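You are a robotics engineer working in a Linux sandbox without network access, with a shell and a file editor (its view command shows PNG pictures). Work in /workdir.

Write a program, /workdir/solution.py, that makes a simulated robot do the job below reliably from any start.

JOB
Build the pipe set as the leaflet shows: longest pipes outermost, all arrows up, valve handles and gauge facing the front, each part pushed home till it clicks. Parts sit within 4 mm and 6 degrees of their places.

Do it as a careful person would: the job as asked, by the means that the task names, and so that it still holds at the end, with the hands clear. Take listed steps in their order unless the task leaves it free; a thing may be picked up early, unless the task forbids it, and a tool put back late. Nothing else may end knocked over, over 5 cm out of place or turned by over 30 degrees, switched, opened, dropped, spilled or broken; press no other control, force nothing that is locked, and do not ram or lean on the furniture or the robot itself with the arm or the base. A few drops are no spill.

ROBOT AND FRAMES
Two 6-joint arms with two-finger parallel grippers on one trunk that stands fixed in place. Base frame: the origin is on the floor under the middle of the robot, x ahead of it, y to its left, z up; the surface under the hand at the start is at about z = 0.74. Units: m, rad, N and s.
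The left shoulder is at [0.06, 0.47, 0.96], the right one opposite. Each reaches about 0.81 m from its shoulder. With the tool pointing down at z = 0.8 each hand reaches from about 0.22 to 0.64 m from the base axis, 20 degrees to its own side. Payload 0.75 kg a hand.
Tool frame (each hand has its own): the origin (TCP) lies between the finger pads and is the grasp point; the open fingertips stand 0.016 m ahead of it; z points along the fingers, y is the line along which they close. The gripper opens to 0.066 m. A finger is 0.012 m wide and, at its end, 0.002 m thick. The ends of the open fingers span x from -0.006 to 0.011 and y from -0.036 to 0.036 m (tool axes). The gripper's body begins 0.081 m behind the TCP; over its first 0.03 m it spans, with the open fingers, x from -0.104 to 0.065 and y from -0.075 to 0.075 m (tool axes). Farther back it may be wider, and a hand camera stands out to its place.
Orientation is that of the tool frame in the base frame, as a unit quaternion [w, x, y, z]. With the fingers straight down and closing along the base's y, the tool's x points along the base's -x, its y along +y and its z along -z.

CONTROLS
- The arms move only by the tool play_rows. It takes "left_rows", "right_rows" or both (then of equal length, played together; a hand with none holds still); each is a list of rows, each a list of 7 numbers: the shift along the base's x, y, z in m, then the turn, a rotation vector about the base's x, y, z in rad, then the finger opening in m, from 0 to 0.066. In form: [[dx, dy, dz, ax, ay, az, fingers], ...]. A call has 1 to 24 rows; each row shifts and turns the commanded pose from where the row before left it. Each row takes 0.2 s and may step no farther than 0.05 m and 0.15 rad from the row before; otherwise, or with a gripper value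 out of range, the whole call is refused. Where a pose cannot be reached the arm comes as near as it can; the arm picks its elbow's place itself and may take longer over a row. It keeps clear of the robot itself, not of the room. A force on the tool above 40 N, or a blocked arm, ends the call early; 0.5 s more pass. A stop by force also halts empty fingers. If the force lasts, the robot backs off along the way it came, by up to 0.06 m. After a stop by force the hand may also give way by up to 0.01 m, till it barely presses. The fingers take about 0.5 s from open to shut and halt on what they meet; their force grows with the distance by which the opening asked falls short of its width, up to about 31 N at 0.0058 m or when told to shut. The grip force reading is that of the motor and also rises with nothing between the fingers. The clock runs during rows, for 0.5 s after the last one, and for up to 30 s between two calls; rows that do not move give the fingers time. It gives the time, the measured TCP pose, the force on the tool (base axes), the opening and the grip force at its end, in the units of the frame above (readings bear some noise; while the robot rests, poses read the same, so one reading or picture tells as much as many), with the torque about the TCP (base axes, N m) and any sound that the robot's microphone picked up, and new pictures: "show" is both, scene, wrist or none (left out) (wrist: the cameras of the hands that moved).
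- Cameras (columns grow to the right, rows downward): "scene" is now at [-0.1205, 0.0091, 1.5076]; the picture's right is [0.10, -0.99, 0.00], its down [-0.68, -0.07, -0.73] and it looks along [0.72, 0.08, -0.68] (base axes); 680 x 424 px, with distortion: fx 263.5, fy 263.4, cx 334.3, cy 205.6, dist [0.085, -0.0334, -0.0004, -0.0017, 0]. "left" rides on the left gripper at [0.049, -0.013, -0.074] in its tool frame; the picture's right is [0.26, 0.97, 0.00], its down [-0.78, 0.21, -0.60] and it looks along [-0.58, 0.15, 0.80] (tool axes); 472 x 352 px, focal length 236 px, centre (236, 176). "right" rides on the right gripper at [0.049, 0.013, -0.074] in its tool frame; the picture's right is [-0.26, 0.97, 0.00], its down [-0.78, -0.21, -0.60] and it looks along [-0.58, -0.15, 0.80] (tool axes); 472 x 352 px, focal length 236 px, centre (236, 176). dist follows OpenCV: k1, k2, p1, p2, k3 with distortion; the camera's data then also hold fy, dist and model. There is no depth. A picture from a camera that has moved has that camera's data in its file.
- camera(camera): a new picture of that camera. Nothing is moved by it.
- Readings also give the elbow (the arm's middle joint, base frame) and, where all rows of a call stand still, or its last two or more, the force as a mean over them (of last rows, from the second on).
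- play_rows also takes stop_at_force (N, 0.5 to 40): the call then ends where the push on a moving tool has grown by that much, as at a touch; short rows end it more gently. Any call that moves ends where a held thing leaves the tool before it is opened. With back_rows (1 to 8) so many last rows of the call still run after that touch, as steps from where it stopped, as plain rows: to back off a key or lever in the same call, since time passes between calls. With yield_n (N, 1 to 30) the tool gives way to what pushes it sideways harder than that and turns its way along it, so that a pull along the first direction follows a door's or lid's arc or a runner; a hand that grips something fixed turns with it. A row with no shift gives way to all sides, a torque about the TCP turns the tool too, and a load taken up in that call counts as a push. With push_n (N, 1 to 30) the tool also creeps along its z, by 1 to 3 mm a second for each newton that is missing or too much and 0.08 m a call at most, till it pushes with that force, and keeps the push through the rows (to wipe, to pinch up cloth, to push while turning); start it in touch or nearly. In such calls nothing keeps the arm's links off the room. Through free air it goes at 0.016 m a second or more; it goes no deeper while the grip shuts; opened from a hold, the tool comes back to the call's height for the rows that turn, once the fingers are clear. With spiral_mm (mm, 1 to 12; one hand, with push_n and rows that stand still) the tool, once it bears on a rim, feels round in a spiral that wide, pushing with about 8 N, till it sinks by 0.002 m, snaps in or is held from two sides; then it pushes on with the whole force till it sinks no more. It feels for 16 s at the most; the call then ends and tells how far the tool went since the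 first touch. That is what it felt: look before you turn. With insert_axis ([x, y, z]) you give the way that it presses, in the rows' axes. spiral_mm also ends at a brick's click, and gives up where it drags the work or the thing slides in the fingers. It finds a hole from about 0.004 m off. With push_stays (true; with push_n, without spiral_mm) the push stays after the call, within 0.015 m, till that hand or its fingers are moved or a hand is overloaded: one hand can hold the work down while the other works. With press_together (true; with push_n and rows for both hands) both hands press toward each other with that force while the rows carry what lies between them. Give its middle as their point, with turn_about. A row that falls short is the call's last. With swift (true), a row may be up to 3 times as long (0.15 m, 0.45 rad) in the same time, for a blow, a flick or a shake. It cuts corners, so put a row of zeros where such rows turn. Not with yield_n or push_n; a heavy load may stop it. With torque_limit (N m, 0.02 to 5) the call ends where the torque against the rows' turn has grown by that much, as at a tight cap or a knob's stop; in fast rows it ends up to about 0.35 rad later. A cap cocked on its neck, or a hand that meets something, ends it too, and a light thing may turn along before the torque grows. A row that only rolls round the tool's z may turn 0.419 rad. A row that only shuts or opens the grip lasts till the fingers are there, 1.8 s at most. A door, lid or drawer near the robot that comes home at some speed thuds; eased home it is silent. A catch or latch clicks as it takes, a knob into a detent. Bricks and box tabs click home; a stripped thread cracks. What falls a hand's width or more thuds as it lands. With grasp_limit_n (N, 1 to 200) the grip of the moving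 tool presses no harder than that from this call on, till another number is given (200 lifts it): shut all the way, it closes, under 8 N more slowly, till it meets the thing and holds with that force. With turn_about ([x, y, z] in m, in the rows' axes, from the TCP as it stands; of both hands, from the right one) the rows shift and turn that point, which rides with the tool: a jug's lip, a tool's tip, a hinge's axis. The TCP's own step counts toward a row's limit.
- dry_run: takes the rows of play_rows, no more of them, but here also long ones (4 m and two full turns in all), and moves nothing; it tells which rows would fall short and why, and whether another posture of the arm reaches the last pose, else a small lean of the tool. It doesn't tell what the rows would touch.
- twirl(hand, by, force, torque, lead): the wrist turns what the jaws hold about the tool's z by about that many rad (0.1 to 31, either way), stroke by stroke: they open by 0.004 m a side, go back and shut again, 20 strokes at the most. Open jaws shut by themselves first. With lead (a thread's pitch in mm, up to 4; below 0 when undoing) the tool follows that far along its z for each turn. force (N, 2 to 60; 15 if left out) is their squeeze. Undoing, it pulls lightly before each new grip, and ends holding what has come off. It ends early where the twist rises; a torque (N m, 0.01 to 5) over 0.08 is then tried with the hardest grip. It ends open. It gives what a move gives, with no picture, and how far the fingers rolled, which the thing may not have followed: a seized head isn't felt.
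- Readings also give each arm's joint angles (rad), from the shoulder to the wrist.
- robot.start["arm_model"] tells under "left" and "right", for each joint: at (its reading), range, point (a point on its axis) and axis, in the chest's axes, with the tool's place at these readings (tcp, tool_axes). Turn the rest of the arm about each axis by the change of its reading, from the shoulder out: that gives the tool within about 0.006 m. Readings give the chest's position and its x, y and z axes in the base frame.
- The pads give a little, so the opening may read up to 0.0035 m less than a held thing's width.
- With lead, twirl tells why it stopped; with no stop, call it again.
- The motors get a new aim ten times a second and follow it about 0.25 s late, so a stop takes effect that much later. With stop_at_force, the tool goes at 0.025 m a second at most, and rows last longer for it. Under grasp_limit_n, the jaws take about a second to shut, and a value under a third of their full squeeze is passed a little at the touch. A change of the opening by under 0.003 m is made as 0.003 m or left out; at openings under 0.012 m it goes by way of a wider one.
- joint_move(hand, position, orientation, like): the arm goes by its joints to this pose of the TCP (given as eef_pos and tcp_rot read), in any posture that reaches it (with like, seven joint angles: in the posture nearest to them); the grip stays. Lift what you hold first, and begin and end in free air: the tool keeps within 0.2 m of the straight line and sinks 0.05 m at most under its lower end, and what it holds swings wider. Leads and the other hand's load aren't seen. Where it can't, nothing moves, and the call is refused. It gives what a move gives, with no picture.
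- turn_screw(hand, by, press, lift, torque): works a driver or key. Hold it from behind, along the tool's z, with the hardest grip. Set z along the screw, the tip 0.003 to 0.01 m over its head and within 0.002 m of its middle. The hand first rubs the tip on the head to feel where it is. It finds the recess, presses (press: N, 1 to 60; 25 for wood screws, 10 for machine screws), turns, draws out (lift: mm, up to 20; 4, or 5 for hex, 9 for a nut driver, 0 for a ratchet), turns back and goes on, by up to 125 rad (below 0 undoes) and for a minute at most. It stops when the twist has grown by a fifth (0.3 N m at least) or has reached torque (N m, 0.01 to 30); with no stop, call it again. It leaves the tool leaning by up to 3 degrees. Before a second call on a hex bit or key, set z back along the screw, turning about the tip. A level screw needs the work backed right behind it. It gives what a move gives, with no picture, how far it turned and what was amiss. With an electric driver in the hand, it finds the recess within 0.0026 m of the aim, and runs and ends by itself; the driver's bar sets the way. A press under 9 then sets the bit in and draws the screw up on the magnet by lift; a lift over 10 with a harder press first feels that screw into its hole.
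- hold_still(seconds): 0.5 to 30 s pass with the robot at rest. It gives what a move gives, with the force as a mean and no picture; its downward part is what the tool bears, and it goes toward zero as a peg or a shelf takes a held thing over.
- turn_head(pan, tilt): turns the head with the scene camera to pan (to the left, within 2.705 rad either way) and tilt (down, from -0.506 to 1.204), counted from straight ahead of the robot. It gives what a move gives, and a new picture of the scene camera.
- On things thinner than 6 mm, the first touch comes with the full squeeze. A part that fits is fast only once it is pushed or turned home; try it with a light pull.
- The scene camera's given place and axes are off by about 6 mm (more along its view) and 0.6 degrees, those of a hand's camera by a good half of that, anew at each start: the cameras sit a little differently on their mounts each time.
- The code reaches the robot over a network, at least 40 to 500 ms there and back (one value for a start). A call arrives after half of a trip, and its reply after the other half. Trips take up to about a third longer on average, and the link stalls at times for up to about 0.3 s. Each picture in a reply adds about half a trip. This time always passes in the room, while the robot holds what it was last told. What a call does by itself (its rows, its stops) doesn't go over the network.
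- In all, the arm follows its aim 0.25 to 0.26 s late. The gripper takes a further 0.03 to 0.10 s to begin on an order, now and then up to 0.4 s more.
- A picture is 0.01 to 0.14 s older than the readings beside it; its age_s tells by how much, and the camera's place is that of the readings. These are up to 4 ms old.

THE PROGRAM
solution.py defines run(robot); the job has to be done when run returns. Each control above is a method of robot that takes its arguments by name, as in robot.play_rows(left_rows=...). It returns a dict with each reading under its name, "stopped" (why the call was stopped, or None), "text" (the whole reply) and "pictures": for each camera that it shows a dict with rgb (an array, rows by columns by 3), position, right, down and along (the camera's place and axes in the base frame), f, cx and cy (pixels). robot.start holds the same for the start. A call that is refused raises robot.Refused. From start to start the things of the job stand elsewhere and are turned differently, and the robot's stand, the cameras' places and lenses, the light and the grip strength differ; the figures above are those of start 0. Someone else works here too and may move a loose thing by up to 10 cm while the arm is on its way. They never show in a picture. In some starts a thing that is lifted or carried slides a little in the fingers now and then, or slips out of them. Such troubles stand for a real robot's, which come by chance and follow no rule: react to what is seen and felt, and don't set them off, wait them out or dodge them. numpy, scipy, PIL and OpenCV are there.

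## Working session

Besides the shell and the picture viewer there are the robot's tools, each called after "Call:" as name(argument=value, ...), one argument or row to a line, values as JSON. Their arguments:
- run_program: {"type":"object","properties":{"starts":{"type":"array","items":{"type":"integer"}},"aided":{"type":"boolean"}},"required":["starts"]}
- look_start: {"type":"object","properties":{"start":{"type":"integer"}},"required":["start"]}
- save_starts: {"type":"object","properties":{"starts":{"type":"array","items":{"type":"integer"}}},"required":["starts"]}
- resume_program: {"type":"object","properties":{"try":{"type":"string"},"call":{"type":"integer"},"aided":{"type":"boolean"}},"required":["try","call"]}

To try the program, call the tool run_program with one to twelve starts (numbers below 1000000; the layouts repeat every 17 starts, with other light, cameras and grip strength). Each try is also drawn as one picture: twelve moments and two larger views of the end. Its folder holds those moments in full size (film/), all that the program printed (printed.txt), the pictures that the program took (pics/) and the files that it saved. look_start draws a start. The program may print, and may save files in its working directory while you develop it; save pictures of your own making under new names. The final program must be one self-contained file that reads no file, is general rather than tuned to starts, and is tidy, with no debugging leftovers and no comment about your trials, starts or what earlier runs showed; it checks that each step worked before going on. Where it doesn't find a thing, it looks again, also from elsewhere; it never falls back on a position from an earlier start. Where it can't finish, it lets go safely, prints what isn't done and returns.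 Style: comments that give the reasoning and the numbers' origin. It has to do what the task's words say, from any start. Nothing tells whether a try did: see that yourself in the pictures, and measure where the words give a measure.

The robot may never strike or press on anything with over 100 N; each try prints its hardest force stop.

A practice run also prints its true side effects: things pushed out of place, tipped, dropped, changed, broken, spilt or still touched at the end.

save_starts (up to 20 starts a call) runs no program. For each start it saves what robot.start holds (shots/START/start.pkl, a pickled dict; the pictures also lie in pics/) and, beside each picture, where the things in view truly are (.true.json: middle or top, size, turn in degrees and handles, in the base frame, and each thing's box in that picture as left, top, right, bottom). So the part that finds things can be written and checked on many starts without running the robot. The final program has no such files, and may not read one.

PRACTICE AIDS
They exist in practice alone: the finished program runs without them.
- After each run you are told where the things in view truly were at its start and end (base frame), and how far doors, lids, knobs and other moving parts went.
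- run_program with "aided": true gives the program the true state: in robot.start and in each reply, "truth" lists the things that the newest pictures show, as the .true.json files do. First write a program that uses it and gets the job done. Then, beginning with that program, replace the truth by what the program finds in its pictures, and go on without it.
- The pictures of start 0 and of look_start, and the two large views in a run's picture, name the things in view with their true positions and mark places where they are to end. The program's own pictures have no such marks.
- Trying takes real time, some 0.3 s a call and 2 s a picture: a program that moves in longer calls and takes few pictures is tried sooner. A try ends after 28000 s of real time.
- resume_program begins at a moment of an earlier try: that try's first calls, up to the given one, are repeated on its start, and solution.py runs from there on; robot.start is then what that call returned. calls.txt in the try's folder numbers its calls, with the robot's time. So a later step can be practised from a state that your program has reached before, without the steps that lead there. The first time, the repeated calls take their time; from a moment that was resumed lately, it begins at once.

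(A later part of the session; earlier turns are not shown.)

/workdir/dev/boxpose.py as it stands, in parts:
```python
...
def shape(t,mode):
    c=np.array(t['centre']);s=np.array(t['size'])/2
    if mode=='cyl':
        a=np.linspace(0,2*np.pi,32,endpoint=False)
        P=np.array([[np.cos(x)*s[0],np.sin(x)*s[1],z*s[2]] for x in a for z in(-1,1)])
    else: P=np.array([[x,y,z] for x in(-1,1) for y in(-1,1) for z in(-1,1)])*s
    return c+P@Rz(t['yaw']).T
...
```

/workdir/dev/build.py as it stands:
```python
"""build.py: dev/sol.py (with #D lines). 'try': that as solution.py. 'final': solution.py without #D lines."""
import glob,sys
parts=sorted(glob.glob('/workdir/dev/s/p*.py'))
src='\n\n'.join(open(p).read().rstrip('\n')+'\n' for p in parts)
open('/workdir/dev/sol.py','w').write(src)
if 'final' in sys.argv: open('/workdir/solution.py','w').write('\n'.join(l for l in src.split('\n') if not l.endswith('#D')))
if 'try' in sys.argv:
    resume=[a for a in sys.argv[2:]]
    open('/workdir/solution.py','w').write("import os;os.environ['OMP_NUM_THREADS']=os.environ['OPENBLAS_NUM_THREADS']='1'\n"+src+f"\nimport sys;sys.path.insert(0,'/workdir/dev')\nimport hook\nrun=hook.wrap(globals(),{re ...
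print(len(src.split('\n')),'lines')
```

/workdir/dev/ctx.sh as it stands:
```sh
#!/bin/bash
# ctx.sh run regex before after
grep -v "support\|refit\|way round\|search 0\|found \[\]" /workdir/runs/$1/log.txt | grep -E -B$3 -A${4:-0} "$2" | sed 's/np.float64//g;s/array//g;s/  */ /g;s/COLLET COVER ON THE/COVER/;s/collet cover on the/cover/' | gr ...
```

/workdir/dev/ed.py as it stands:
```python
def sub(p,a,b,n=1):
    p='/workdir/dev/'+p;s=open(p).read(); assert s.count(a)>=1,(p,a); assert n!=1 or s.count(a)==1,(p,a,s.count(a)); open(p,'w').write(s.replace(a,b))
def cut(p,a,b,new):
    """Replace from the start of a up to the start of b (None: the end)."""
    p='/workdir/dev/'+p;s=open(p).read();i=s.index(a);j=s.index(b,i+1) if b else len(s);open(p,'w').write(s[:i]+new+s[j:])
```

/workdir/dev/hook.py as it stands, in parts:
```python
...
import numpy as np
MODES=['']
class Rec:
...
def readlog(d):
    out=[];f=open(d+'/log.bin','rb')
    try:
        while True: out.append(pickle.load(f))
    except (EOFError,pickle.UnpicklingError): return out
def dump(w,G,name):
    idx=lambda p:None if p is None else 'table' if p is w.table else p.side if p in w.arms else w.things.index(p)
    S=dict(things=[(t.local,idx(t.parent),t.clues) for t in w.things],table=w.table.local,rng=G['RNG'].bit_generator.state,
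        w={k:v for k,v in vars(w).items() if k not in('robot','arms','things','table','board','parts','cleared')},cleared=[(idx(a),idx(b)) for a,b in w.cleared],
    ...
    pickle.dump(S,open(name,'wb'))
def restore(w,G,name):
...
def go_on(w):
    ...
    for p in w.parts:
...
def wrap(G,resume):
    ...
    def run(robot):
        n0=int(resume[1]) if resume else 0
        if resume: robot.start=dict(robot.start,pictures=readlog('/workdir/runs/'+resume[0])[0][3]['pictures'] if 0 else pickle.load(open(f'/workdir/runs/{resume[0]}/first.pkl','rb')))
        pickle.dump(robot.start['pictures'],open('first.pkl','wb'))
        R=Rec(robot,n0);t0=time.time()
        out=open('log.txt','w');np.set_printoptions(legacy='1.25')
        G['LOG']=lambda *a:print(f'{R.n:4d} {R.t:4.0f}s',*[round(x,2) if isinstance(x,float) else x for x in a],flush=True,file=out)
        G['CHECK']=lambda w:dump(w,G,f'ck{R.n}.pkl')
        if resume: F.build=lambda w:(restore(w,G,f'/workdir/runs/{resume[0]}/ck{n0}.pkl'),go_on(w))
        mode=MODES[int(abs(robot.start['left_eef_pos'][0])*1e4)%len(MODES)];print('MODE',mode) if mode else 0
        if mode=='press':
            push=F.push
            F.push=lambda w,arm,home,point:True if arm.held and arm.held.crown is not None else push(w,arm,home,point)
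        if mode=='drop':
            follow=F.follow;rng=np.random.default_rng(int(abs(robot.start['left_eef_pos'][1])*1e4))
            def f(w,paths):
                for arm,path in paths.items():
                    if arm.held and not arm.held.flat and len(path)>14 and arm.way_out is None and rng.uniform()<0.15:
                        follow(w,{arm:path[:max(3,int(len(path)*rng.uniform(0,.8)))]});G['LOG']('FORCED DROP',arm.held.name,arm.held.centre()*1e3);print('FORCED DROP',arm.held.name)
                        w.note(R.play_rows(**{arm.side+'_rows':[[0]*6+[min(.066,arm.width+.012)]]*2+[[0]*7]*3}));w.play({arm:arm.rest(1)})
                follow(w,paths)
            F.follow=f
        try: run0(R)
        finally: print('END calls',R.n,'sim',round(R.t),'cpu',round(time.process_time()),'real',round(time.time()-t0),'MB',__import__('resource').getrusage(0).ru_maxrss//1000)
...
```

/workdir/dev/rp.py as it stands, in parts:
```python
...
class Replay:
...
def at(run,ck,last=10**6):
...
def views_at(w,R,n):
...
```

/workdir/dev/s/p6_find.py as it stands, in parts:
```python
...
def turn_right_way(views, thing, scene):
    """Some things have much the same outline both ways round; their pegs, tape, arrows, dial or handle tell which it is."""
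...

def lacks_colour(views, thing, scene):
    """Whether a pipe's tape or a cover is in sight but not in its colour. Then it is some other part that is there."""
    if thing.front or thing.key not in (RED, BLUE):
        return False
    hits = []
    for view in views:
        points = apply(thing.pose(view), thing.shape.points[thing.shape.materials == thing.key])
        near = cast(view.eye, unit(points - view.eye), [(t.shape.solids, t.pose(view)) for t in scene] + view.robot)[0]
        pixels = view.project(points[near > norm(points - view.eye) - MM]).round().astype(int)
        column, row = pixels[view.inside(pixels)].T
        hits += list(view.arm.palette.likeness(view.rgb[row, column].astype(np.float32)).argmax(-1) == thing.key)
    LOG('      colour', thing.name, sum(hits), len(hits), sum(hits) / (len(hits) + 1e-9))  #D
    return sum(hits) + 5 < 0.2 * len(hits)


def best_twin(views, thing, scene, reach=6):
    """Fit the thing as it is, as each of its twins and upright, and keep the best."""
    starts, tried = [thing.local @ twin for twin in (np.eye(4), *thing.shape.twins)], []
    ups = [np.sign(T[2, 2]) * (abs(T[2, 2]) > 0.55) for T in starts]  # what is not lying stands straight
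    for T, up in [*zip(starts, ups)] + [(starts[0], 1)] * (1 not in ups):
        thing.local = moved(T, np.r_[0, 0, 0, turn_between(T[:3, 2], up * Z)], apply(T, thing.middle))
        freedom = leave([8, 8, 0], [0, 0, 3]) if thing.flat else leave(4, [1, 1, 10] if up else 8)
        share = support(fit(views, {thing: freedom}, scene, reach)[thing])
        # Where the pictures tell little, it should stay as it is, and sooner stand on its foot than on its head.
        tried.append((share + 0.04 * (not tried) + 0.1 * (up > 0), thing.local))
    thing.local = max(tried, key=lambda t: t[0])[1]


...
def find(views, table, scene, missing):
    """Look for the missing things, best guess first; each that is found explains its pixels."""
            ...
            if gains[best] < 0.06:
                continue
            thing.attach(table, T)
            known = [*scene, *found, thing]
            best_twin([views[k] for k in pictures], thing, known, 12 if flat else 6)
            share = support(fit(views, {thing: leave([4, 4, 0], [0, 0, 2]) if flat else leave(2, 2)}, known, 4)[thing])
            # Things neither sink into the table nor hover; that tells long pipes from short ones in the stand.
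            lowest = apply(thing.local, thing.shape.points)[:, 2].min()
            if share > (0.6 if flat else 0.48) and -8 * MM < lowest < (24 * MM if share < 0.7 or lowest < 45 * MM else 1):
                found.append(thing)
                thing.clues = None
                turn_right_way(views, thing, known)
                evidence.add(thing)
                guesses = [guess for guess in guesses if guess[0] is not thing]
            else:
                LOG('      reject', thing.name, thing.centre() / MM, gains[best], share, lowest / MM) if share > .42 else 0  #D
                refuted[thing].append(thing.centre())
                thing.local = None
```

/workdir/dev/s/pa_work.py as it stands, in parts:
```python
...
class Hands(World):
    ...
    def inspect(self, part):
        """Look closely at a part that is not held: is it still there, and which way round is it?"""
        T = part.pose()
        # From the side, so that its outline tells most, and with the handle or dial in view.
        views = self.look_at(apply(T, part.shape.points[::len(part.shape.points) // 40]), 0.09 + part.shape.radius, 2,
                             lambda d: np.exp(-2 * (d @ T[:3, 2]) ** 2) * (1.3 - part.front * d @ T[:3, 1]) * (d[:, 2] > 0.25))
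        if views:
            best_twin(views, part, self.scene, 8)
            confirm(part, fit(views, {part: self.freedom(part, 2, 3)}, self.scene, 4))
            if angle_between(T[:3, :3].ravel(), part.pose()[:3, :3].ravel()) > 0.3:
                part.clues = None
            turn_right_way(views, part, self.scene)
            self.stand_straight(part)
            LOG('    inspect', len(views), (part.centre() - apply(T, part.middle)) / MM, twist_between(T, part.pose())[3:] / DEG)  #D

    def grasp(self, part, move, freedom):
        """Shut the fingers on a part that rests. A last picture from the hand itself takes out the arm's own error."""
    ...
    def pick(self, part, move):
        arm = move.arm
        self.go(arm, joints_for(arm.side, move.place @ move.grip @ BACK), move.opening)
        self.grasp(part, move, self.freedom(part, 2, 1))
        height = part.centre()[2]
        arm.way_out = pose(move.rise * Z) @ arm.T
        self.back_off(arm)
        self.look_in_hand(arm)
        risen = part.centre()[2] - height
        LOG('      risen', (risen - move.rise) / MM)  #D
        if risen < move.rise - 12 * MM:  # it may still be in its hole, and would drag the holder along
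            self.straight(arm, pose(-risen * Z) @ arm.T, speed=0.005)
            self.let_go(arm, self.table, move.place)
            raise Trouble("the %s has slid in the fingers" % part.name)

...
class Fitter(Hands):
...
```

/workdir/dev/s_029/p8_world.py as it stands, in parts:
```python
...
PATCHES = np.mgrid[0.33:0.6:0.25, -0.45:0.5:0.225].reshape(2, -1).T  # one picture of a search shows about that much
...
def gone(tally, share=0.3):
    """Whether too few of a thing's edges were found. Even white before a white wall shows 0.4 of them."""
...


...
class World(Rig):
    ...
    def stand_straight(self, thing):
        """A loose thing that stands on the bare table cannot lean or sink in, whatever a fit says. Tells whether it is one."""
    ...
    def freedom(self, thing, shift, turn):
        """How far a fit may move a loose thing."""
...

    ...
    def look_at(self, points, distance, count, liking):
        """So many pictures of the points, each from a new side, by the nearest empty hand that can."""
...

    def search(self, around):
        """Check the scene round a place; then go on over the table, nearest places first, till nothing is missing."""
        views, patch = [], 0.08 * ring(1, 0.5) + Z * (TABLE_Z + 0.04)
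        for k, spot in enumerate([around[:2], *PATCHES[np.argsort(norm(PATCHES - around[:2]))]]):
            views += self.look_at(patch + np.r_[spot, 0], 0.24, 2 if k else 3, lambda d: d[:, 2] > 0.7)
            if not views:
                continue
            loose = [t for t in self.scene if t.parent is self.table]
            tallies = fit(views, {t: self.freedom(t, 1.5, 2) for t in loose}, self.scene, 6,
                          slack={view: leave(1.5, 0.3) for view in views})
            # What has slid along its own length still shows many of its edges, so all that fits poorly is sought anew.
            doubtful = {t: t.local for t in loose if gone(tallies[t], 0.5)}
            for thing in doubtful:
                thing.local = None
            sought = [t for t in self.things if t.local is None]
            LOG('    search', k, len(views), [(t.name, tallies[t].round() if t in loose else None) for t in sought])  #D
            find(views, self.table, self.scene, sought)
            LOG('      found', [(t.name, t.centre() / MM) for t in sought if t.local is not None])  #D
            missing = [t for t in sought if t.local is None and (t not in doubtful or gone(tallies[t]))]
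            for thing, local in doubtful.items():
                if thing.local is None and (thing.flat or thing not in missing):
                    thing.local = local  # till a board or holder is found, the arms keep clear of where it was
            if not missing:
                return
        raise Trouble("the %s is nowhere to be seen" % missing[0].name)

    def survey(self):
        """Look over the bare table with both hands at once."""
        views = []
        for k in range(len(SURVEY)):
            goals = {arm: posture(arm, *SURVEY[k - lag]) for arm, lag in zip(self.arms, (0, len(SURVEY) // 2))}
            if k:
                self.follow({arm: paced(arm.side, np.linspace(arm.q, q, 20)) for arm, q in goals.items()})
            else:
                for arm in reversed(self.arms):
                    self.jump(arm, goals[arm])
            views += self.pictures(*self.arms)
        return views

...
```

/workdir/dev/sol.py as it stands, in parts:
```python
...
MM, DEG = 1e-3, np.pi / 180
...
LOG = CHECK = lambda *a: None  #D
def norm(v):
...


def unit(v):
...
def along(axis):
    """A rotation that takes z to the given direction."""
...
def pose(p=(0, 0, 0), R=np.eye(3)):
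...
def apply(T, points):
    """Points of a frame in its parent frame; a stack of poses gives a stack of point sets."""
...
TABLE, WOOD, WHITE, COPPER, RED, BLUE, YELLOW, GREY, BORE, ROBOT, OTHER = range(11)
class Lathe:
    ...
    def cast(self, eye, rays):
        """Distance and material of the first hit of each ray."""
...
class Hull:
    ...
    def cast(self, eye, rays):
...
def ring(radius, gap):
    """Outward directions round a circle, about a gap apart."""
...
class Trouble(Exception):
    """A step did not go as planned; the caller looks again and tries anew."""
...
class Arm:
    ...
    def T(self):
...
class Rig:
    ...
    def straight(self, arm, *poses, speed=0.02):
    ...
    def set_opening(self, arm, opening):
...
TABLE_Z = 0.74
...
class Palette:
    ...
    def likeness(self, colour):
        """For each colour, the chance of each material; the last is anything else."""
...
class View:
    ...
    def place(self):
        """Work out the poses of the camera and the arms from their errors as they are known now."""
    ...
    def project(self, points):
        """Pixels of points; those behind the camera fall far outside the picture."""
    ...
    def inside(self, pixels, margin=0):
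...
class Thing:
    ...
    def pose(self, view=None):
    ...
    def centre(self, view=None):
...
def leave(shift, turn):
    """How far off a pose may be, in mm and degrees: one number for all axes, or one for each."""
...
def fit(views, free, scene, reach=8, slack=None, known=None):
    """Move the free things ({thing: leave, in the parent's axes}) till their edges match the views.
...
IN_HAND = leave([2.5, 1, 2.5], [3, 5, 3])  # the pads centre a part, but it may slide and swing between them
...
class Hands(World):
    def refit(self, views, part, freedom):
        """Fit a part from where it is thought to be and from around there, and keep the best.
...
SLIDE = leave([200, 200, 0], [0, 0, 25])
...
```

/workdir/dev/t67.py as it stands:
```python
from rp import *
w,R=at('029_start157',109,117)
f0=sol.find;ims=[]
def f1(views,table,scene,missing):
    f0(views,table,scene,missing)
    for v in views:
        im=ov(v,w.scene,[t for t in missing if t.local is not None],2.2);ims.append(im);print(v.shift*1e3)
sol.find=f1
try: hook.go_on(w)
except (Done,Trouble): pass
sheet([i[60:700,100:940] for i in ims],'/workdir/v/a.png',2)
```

```bash
cd /workdir/dev; cat > /tmp/e1.py <<'E'
from ed import *
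sub('s/pa_work.py','''        if risen < move.rise - 12 * MM:  # it may still be in its hole, and would drag the holder along
''','''        # One that stood upright and has lagged behind may still be in its hole, and would drag the holder along.
        if abs(move.place[2, 2]) > 0.9 and risen < move.rise - 12 * MM:
''')
cut('s/p8_world.py','    def search(self','    def survey','''    def align(self, views):
        """Fit the things on the table, and let each camera shift to suit them. Gives their tallies."""
        for view in views:
            view.shift = np.zeros(6)
            view.place()
        free = {t: self.freedom(t, 1.5, 2) for t in self.scene if t.parent is self.table}
        tallies = fit(views, free, self.scene, 6, slack={view: leave(1.5, 0.3) for view in views})
        return {t: tallies[t] for t in free}

    def search(self, around):
        """Check the scene round a place; then go on over the table, nearest places first, till nothing is missing."""
        views, patch = [], 0.08 * ring(1, 0.5) + Z * (TABLE_Z + 0.04)
        for k, spot in enumerate([around[:2], *PATCHES[np.argsort(norm(PATCHES - around[:2]))]]):
            views += self.look_at(patch + np.r_[spot, 0], 0.24, 2 if k else 3, lambda d: d[:, 2] > 0.7)
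            if not views:
                continue
            tallies = self.align(views)
            absent = [t for t, tally in tallies.items() if gone(tally) or lacks_colour(views, t, self.scene)]
            # What has slid along its own length still shows many of its edges, so all that fits poorly is sought anew.
            doubtful = {t: t.local for t, tally in tallies.items() if t in absent or gone(tally, 0.5)}
            for thing in doubtful:
                thing.local = None
            sought = [t for t in self.things if t.local is None]
            LOG('    search', k, len(views), [(t.name, tallies[t].round() if t in tallies else None) for t in sought])  #D
            for group in filter(None, ([t for t in sought if t.flat], [t for t in sought if not t.flat])):
                self.align(views)  # again, as what has moved may have misled it
                find(views, self.table, self.scene, group)
            LOG('      found', [(t.name, t.centre() / MM) for t in sought if t.local is not None])  #D
            missing = [t for t in sought if t.local is None and (t in absent or t not in doubtful)]
            for thing, local in doubtful.items():
                if thing.local is None and (thing.flat or thing not in missing):
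                    thing.local = local  # till a board or holder is found, the arms keep clear of where it was
            if not missing:
                return
        raise Trouble("the %s is nowhere to be seen" % missing[0].name)

''')
sub('s/p6_find.py','''            if share > (0.6 if flat else 0.48) and -8 * MM < lowest < (24 * MM if share < 0.7 or lowest < 45 * MM else 1):
''','''            rests = -8 * MM < lowest < (24 * MM if share < 0.7 or lowest < 45 * MM else 1)
            if share > (0.6 if flat else 0.48) and rests and not lacks_colour(views, thing, known):
''')
sub('s/pa_work.py','''            turn_right_way(views, part, self.scene)
            self.stand_straight(part)
''','''            turn_right_way(views, part, self.scene)
            self.stand_straight(part)
            if lacks_colour(views, part, self.scene):
                raise Trouble("the %s has been mistaken for another part" % part.name)
''')
E
PYTHONPATH=.:$PYTHONPATH python3 /tmp/e1.py; python3 build.py; V=1 python3 rp.py 029_start157 109 117 3 1.0 2>&1 | cut -c1-450 | head -40;  python3 t67.py
```

```text
2609 lines
117       colour collet cover on the red taped copper pipe 0 0 0.0
117       colour collet cover on the blue taped copper pipe 0 0 0.0
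117       colour collet cover on the long copper pipe 232 297 0.78
117       colour collet cover on the long plastic pipe 284 314 0.9
117     search 0 3 [('pipe stand', array([165., 359.])), ('blue taped copper pipe', array([ 14., 159.])), ('long copper pipe', array([ 40., 140.])), ('long plastic pipe', array([ 41., 214.])), ('red taped plastic pipe', array([  9., 166.])), ('blue taped plastic pipe', array([ 23., 141.]))]
117       colour long copper pipe 68 239 0.28
117       way round long copper pipe 5478.99 
117       colour blue taped plastic pipe 56 261 0.21
117       way round blue taped plastic pipe 2507.48 
117       colour blue taped copper pipe 34 261 0.13
117       reject blue taped copper pipe [402.6 130.3 785.5] 0.3 0.69 6.2
117       colour long plastic pipe 75 252 0.3
117       way round long plastic pipe 2116.64 
117       colour blue taped copper pipe 40 252 0.16
117       reject blue taped copper pipe [402.6 130.3 785.5] 0.31 0.68 6.18
117       colour blue taped copper pipe 34 261 0.13
117       reject blue taped copper pipe [402.6 130.4 785.5] 0.3 0.69 6.21
117       colour blue taped copper pipe 36 243 0.15
117       reject blue taped copper pipe [402.6 130.3 785.5] 0.3 0.68 6.16
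117       colour blue taped copper pipe 31 261 0.12
117       reject blue taped copper pipe [402.6 130.3 785.6] 0.28 0.69 6.22
117       colour blue taped copper pipe 39 252 0.15
117       reject blue taped copper pipe [402.6 130.3 785.5] 0.3 0.67 6.17
117       colour red taped plastic pipe 19 261 0.07
117       reject red taped plastic pipe [439.3 202.6 784.3] 0.15 0.7 5.47
117       found [('pipe stand', array([400.2, 212.3, 750.6])), ('long copper pipe', array([397.3, 293.5, 801.4])), ('long plastic pipe', array([418.3, 248.3, 802. ])), ('blue taped plastic pipe', array([339.3, 266.8, 790.1]))]
[-1.049  0.07   0.388  0.823  2.622 -0.196]
[ 0.332  0.557  0.318  0.714  0.136 -3.129]
[ 0.317  0.267  1.603  0.518  4.482 -0.747]
[-0.87   0.133  0.239  0.468  2.107 -1.599]
[ 0.339  1.012 -0.153 -0.387  1.035 -1.233]
[ 0.003  0.35   0.986 -3.371 -0.282 -0.201]
```

```bash
cd /workdir/dev; cat > /tmp/e1.py <<'E'
from ed import *
cut('s/p6_find.py','def lacks_colour','def best_twin','''def miscoloured(views, thing, scene):
    """Whether a part is blue where it should be red, or the reverse. Then it is its counterpart that is there."""
    if thing.key not in (RED, BLUE):
        return False
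    seen = []
    for view in views:
        points = apply(thing.pose(view), thing.shape.points[thing.shape.materials == thing.key])
        near = cast(view.eye, unit(points - view.eye), [(t.shape.solids, t.pose(view)) for t in scene] + view.robot)[0]
        pixels = view.project(points[near > norm(points - view.eye) - MM]).round().astype(int)
        column, row = pixels[view.inside(pixels)].T
        seen += list(view.arm.palette.likeness(view.rgb[row, column].astype(np.float32)).argmax(-1))
    LOG('      colour', thing.name, seen.count(thing.key), seen.count(RED + BLUE - thing.key), len(seen))  #D
    return seen.count(RED + BLUE - thing.key) > 2 * seen.count(thing.key) + 8


''')
for f in ('s/p6_find.py','s/p8_world.py','s/pa_work.py'): sub(f,'lacks_colour','miscoloured',0)
E
PYTHONPATH=.:$PYTHONPATH python3 /tmp/e1.py; python3 build.py; V=1 python3 rp.py 029_start157 109 117 3 1.0 2>&1 | cut -c1-450 | tail -14
cat > t68.py <<'E'
"""replay each checkpoint interval of runs with the present code; report divergences and chosen log lines"""
from rp import *
import glob,io,contextlib
np.set_printoptions(precision=1,suppress=True,linewidth=220)
for d in sorted(glob.glob('/workdir/runs/'+sys.argv[1])):
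    run=d.split('/')[-1];LL=hook.readlog(d)
    cks=sorted(int(re.search(r'ck(\d+)',f)[1]) for f in glob.glob(d+'/ck*.pkl'))[1:]
    out=[];div=[]
    for ck,nxt in zip(cks,cks[1:]+[10**6]):
        R=Replay(LL,ck,nxt);w=Fitter(R);hook.restore(w,vars(sol),f'{d}/ck{ck}.pkl')
        sol.LOG=lambda *a:out.append((R.n,*a));b=io.StringIO()
        try:
            with contextlib.redirect_stdout(b): hook.go_on(w)
        except (Done,Trouble): pass
        if 'DIVERGED' in b.getvalue(): div.append((ck,R.n))
    pickle.dump(out,open(f'/tmp/rep_{run}.pkl','wb'))
    col=[o for o in out if o[1].strip()=='colour'];ris=[o for o in out if o[1].strip()=='risen'];rf=[o for o in out if o[1].strip()=='refit' and len(o[4])>=12 and len(o[4])<16]
    print(run,'div',div)
    print('  colour',len(col),[(o[0],o[2][:14],*o[3:]) for o in col if o[4]>0.3*o[3]+3])
    print('  risen',[(o[0],round(o[2])) for o in ris if abs(o[2])>5])
    print('  slides',len(rf),[(o[0],int(o[4][-6:].max()-o[4][:-6].max())) for o in rf if o[4][-6:].max()>o[4][:-6].max()-5],flush=True)
E
(timeout 560 python3 t68.py '029_start15[347]' > /tmp/o1.txt 2>&1 &) ; timeout 560 python3 t68.py '029_start16[148]' > /tmp/o2.txt 2>&1; sleep 5; cat /tmp/o1.txt /tmp/o2.txt | cut -c1-400
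```

```text
2609 lines
117       colour blue service valve 0 0 0
117       colour test link 0 0 0
117     search 0 3 [('pipe stand', array([165., 359.])), ('blue taped copper pipe', array([ 14., 159.])), ('long copper pipe', array([ 40., 140.])), ('long plastic pipe', array([ 41., 214.])), ('red taped plastic pipe', array([  9., 166.])), ('blue taped plastic pipe', array([ 23., 141.]))]
117       colour long copper pipe 68 0 239
117       way round long copper pipe 5478.99 
117       colour blue taped plastic pipe 56 0 261
117       way round blue taped plastic pipe 2507.48 
117       colour blue taped copper pipe 34 0 261
117       way round blue taped copper pipe [15.5  3.4] 
117       colour long plastic pipe 75 0 252
117       way round long plastic pipe 2116.64 
117       colour red taped plastic pipe 18 0 261
117       way round red taped plastic pipe [12.9  5.4] 
117       found [('pipe stand', array([400.2, 212.3, 750.6])), ('blue taped copper pipe', array([402.6, 130.3, 785.5])), ('long copper pipe', array([397.3, 293.5, 801.4])), ('long plastic pipe', array([418.3, 248.3, 802. ])), ('red taped plastic pipe', array([439.3, 202.6, 784.2])), ('blue taped plastic pipe', array([339.3, 266.8, 790.1]))]
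029_start153 div [(55, 70), (115, 130), (130, 132), (176, 188), (349, 358), (363, 369), (375, 381), (468, 478), (497, 511), (511, 515)]
  colour 13 []
  risen []
  slides 25 []
029_start154 div [(25, 35), (102, 106), (150, 159), (167, 169), (181, 191), (214, 217), (346, 348), (359, 362), (459, 473), (557, 566), (589, 604), (604, 606)]
  colour 29 []
  risen [(284, -7)]
  slides 24 []
029_start161 div [(63, 72), (79, 81), (122, 132), (154, 164), (185, 200), (253, 262), (286, 298), (340, 343), (445, 460), (511, 526), (580, 592), (601, 604)]
  colour 40 []
  risen []
  slides 24 []
```

```bash
cd /workdir/dev; cat > t67.py <<'E'
from rp import *
np.set_printoptions(precision=1,suppress=True,linewidth=220)
sol.LOG=print
w,R=at('029_start157',41);part=w.parts[0]
w.refit(views_at(w,R,41),part,IN_HAND)
w,R=at('029_start157',41);part=w.parts[0]
w.refit(views_at(w,R,44)[:1],part,IN_HAND)
E
python3 t67.py; W=170 ./ctx.sh 029_start164 'TROUBLE' 16 3 | cut -c1-170; W=170 ./ctx.sh 029_start154 'TROUBLE.*another' 7 1 | cut -c1-220
```

```text
    refit [14.1  0.4 17.6] [ 0.1  1.1 -0.1] [33. 25. 37. 27. 23. 25. 28. -5. 27. 49. 18. 11. -2. -1.] [109. 137.]
    refit [18.7  0.3 12.6] [ 0.3 12.9 -0.4] [ 30.  20.  18.  22.  23.  17.  -8. -11.  18.  52.  15.   1.  -8.  -7.] [112. 137.]
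 462 1274s miss [-0.6 -2.2 28.2 0.2 -0.7 -0.2]
 464 1279s miss [ 1. -0.7 30. 0. 0. -0.1]
 466 1283s miss [ 0.4 -0.4 31.6 -0.3 0. -0.2]
 467 1286s down 18 [-0.2 0.4 18.5 0.1 -0.1 0. ] [ 0.1 -0.2 2.1]
 468 1288s down 5 [-0.1 -0.1 7.5 0.5 0. 0.1] [4.3 1.2 3.3]
 469 1290s down 0 [-0.3 0. 1.6 0.2 0. 0.2] [-7.4 -2.1 3.2]
 470 1291s push 13 [-0.3 1.1 -2.6 -0.1 0. 0.2] [-0.7 1.8 15.7]
 471 1293s push 17 [-0.6 1.1 -2.7 -0.4 -0.3 0.3] [ 8.5 6.2 12.8]
 472 1294s push 19 [-0.9 0.9 -2.9 -0.7 -0.2 0.4] [-0.8 2.5 13.8]
 473 1296s push 21 [-0.9 0.9 -3. -0.8 -0.3 0.5] [ 2. 4. 16.6]
 474 1297s push 23 [ -1.7 0.4 -10.1 -1.5 -0.3 0.9] [ 5.7 6.3 16. ]
 478 1304s check [-0.3 -0.6 0.1 0.2 0.5 5.5]
 478 1304s TROUBLE the gauge did not click
 491 1345s inspect 2 [-0.3 -0.5 -0. ] [0.3 0.2 0. ]
 491 1345s GAUGE pick right 1.65 pitch 15 at [ 0. -1. 70.] q [ 0.6 0.7 0.9 0.2 1.4 -1. ]
 495 1360s at [ 0.1 0.4 -0.5 0.3 -0. 0.2] [0.4 0. 3.2]
 365 980s set down [-0.6 -0.2 2. 0.2 0. 0.2] [ 1.3 -0.5 5.7]
 366 982s set down [-0.2 -1.5 2.4 -0.2 -0.1 0.1] [ 0.9 -1.2 10.4]
 377 1014s inspect 2 [-0.5 -0.7 0.7] [ 1.4 -1.1 -0.2]
 377 1014s BLUE SERVICE VALVE pick right 5.47 pitch 27 at [ 1.7 6.5 63.8] q [-0.3 0.3 2.5 0.2 0.8 -2.5]
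 381 1026s at [-0.1 0.3 -0.5 0. 0.1 -0.1] [ 1.4 -1.5 3.4]
 382 1028s width 27.8 29.4 33.2
 384 1031s BLUE SERVICE VALVE take_over left 4.5 pitch 65 at [ 0. 0. 20.] q [-0.9 0.4 2. -1.9 0.8 1.6]
 389 1050s TROUBLE the blue service valve lies another way than planned
 398 1076s BLUE SERVICE VALVE take_over left 4.78 pitch 53 at [ 0. 0. 20.] q [-1. 0.6 1.3 -1. 0.8 1.6]
 405 1101s at [ 0. -0.1 0. -0.1 -0. 0.1] [-5.7 12.1 0. ]
 406 1102s width 27.8 29.4 32.9
 410 1108s BLUE SERVICE VALVE seat left 1.22 pitch 74 at [-0.2 -0.2 19.8] q [-1.2 0.7 1.6 1.8 0.9 -2.4]
 415 1127s watch 0.87
 417 1132s miss [ 0.7 -1.1 114.7 0.1 180. 0. ]
 417 1132s TROUBLE the blue service valve is held another way than planned
 427 1160s BLUE SERVICE VALVE take_over right 5.79 pitch -7 at [ 1.7 0.5 68.8] q [1. 0.5 0.9 0.2 1.2 1.4]
```

```bash
cd /workdir/dev; cat > /tmp/e1.py <<'E'
from ed import *
sub('hook.py',"MODES=['']","MODES=['slide','drop']")
sub('hook.py',"""        if mode=='drop':
""","""        if mode=='slide':
            back=F.back_off;rng2=np.random.default_rng(int(abs(robot.start['left_eef_pos'][1])*1e4))
            def b(w,arm):
                p=arm.held
                if p and 'pipe' in p.name and 'cover' not in p.name and p.pose()[2,2]>.95 and p.pose()[2,3]<.75 and arm.way_out[2,3]-arm.T[2,3]>.03 and rng2.uniform()<0.4:
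                    room=2*p.shape.centre[2]-G['inv'](p.local)[2,3]
                    s=min(rng2.uniform(.008,.03),room-.003);G['LOG']('FORCED SLIDE',p.name,s*1e3);print('FORCED SLIDE',p.name,round(s*1e3))
                    w.set_opening(arm,.022);w.straight(arm,G['pose'](np.array([0,0,s]))@arm.T,speed=.005);w.set_opening(arm,0)
                back(w,arm)
            F.back_off=b
        if mode=='drop':
""")
sub('hook.py',"rng.uniform()<0.15","rng.uniform()<0.08")
E
PYTHONPATH=.:$PYTHONPATH python3 /tmp/e1.py; python3 build.py try
```

```text
2609 lines
```

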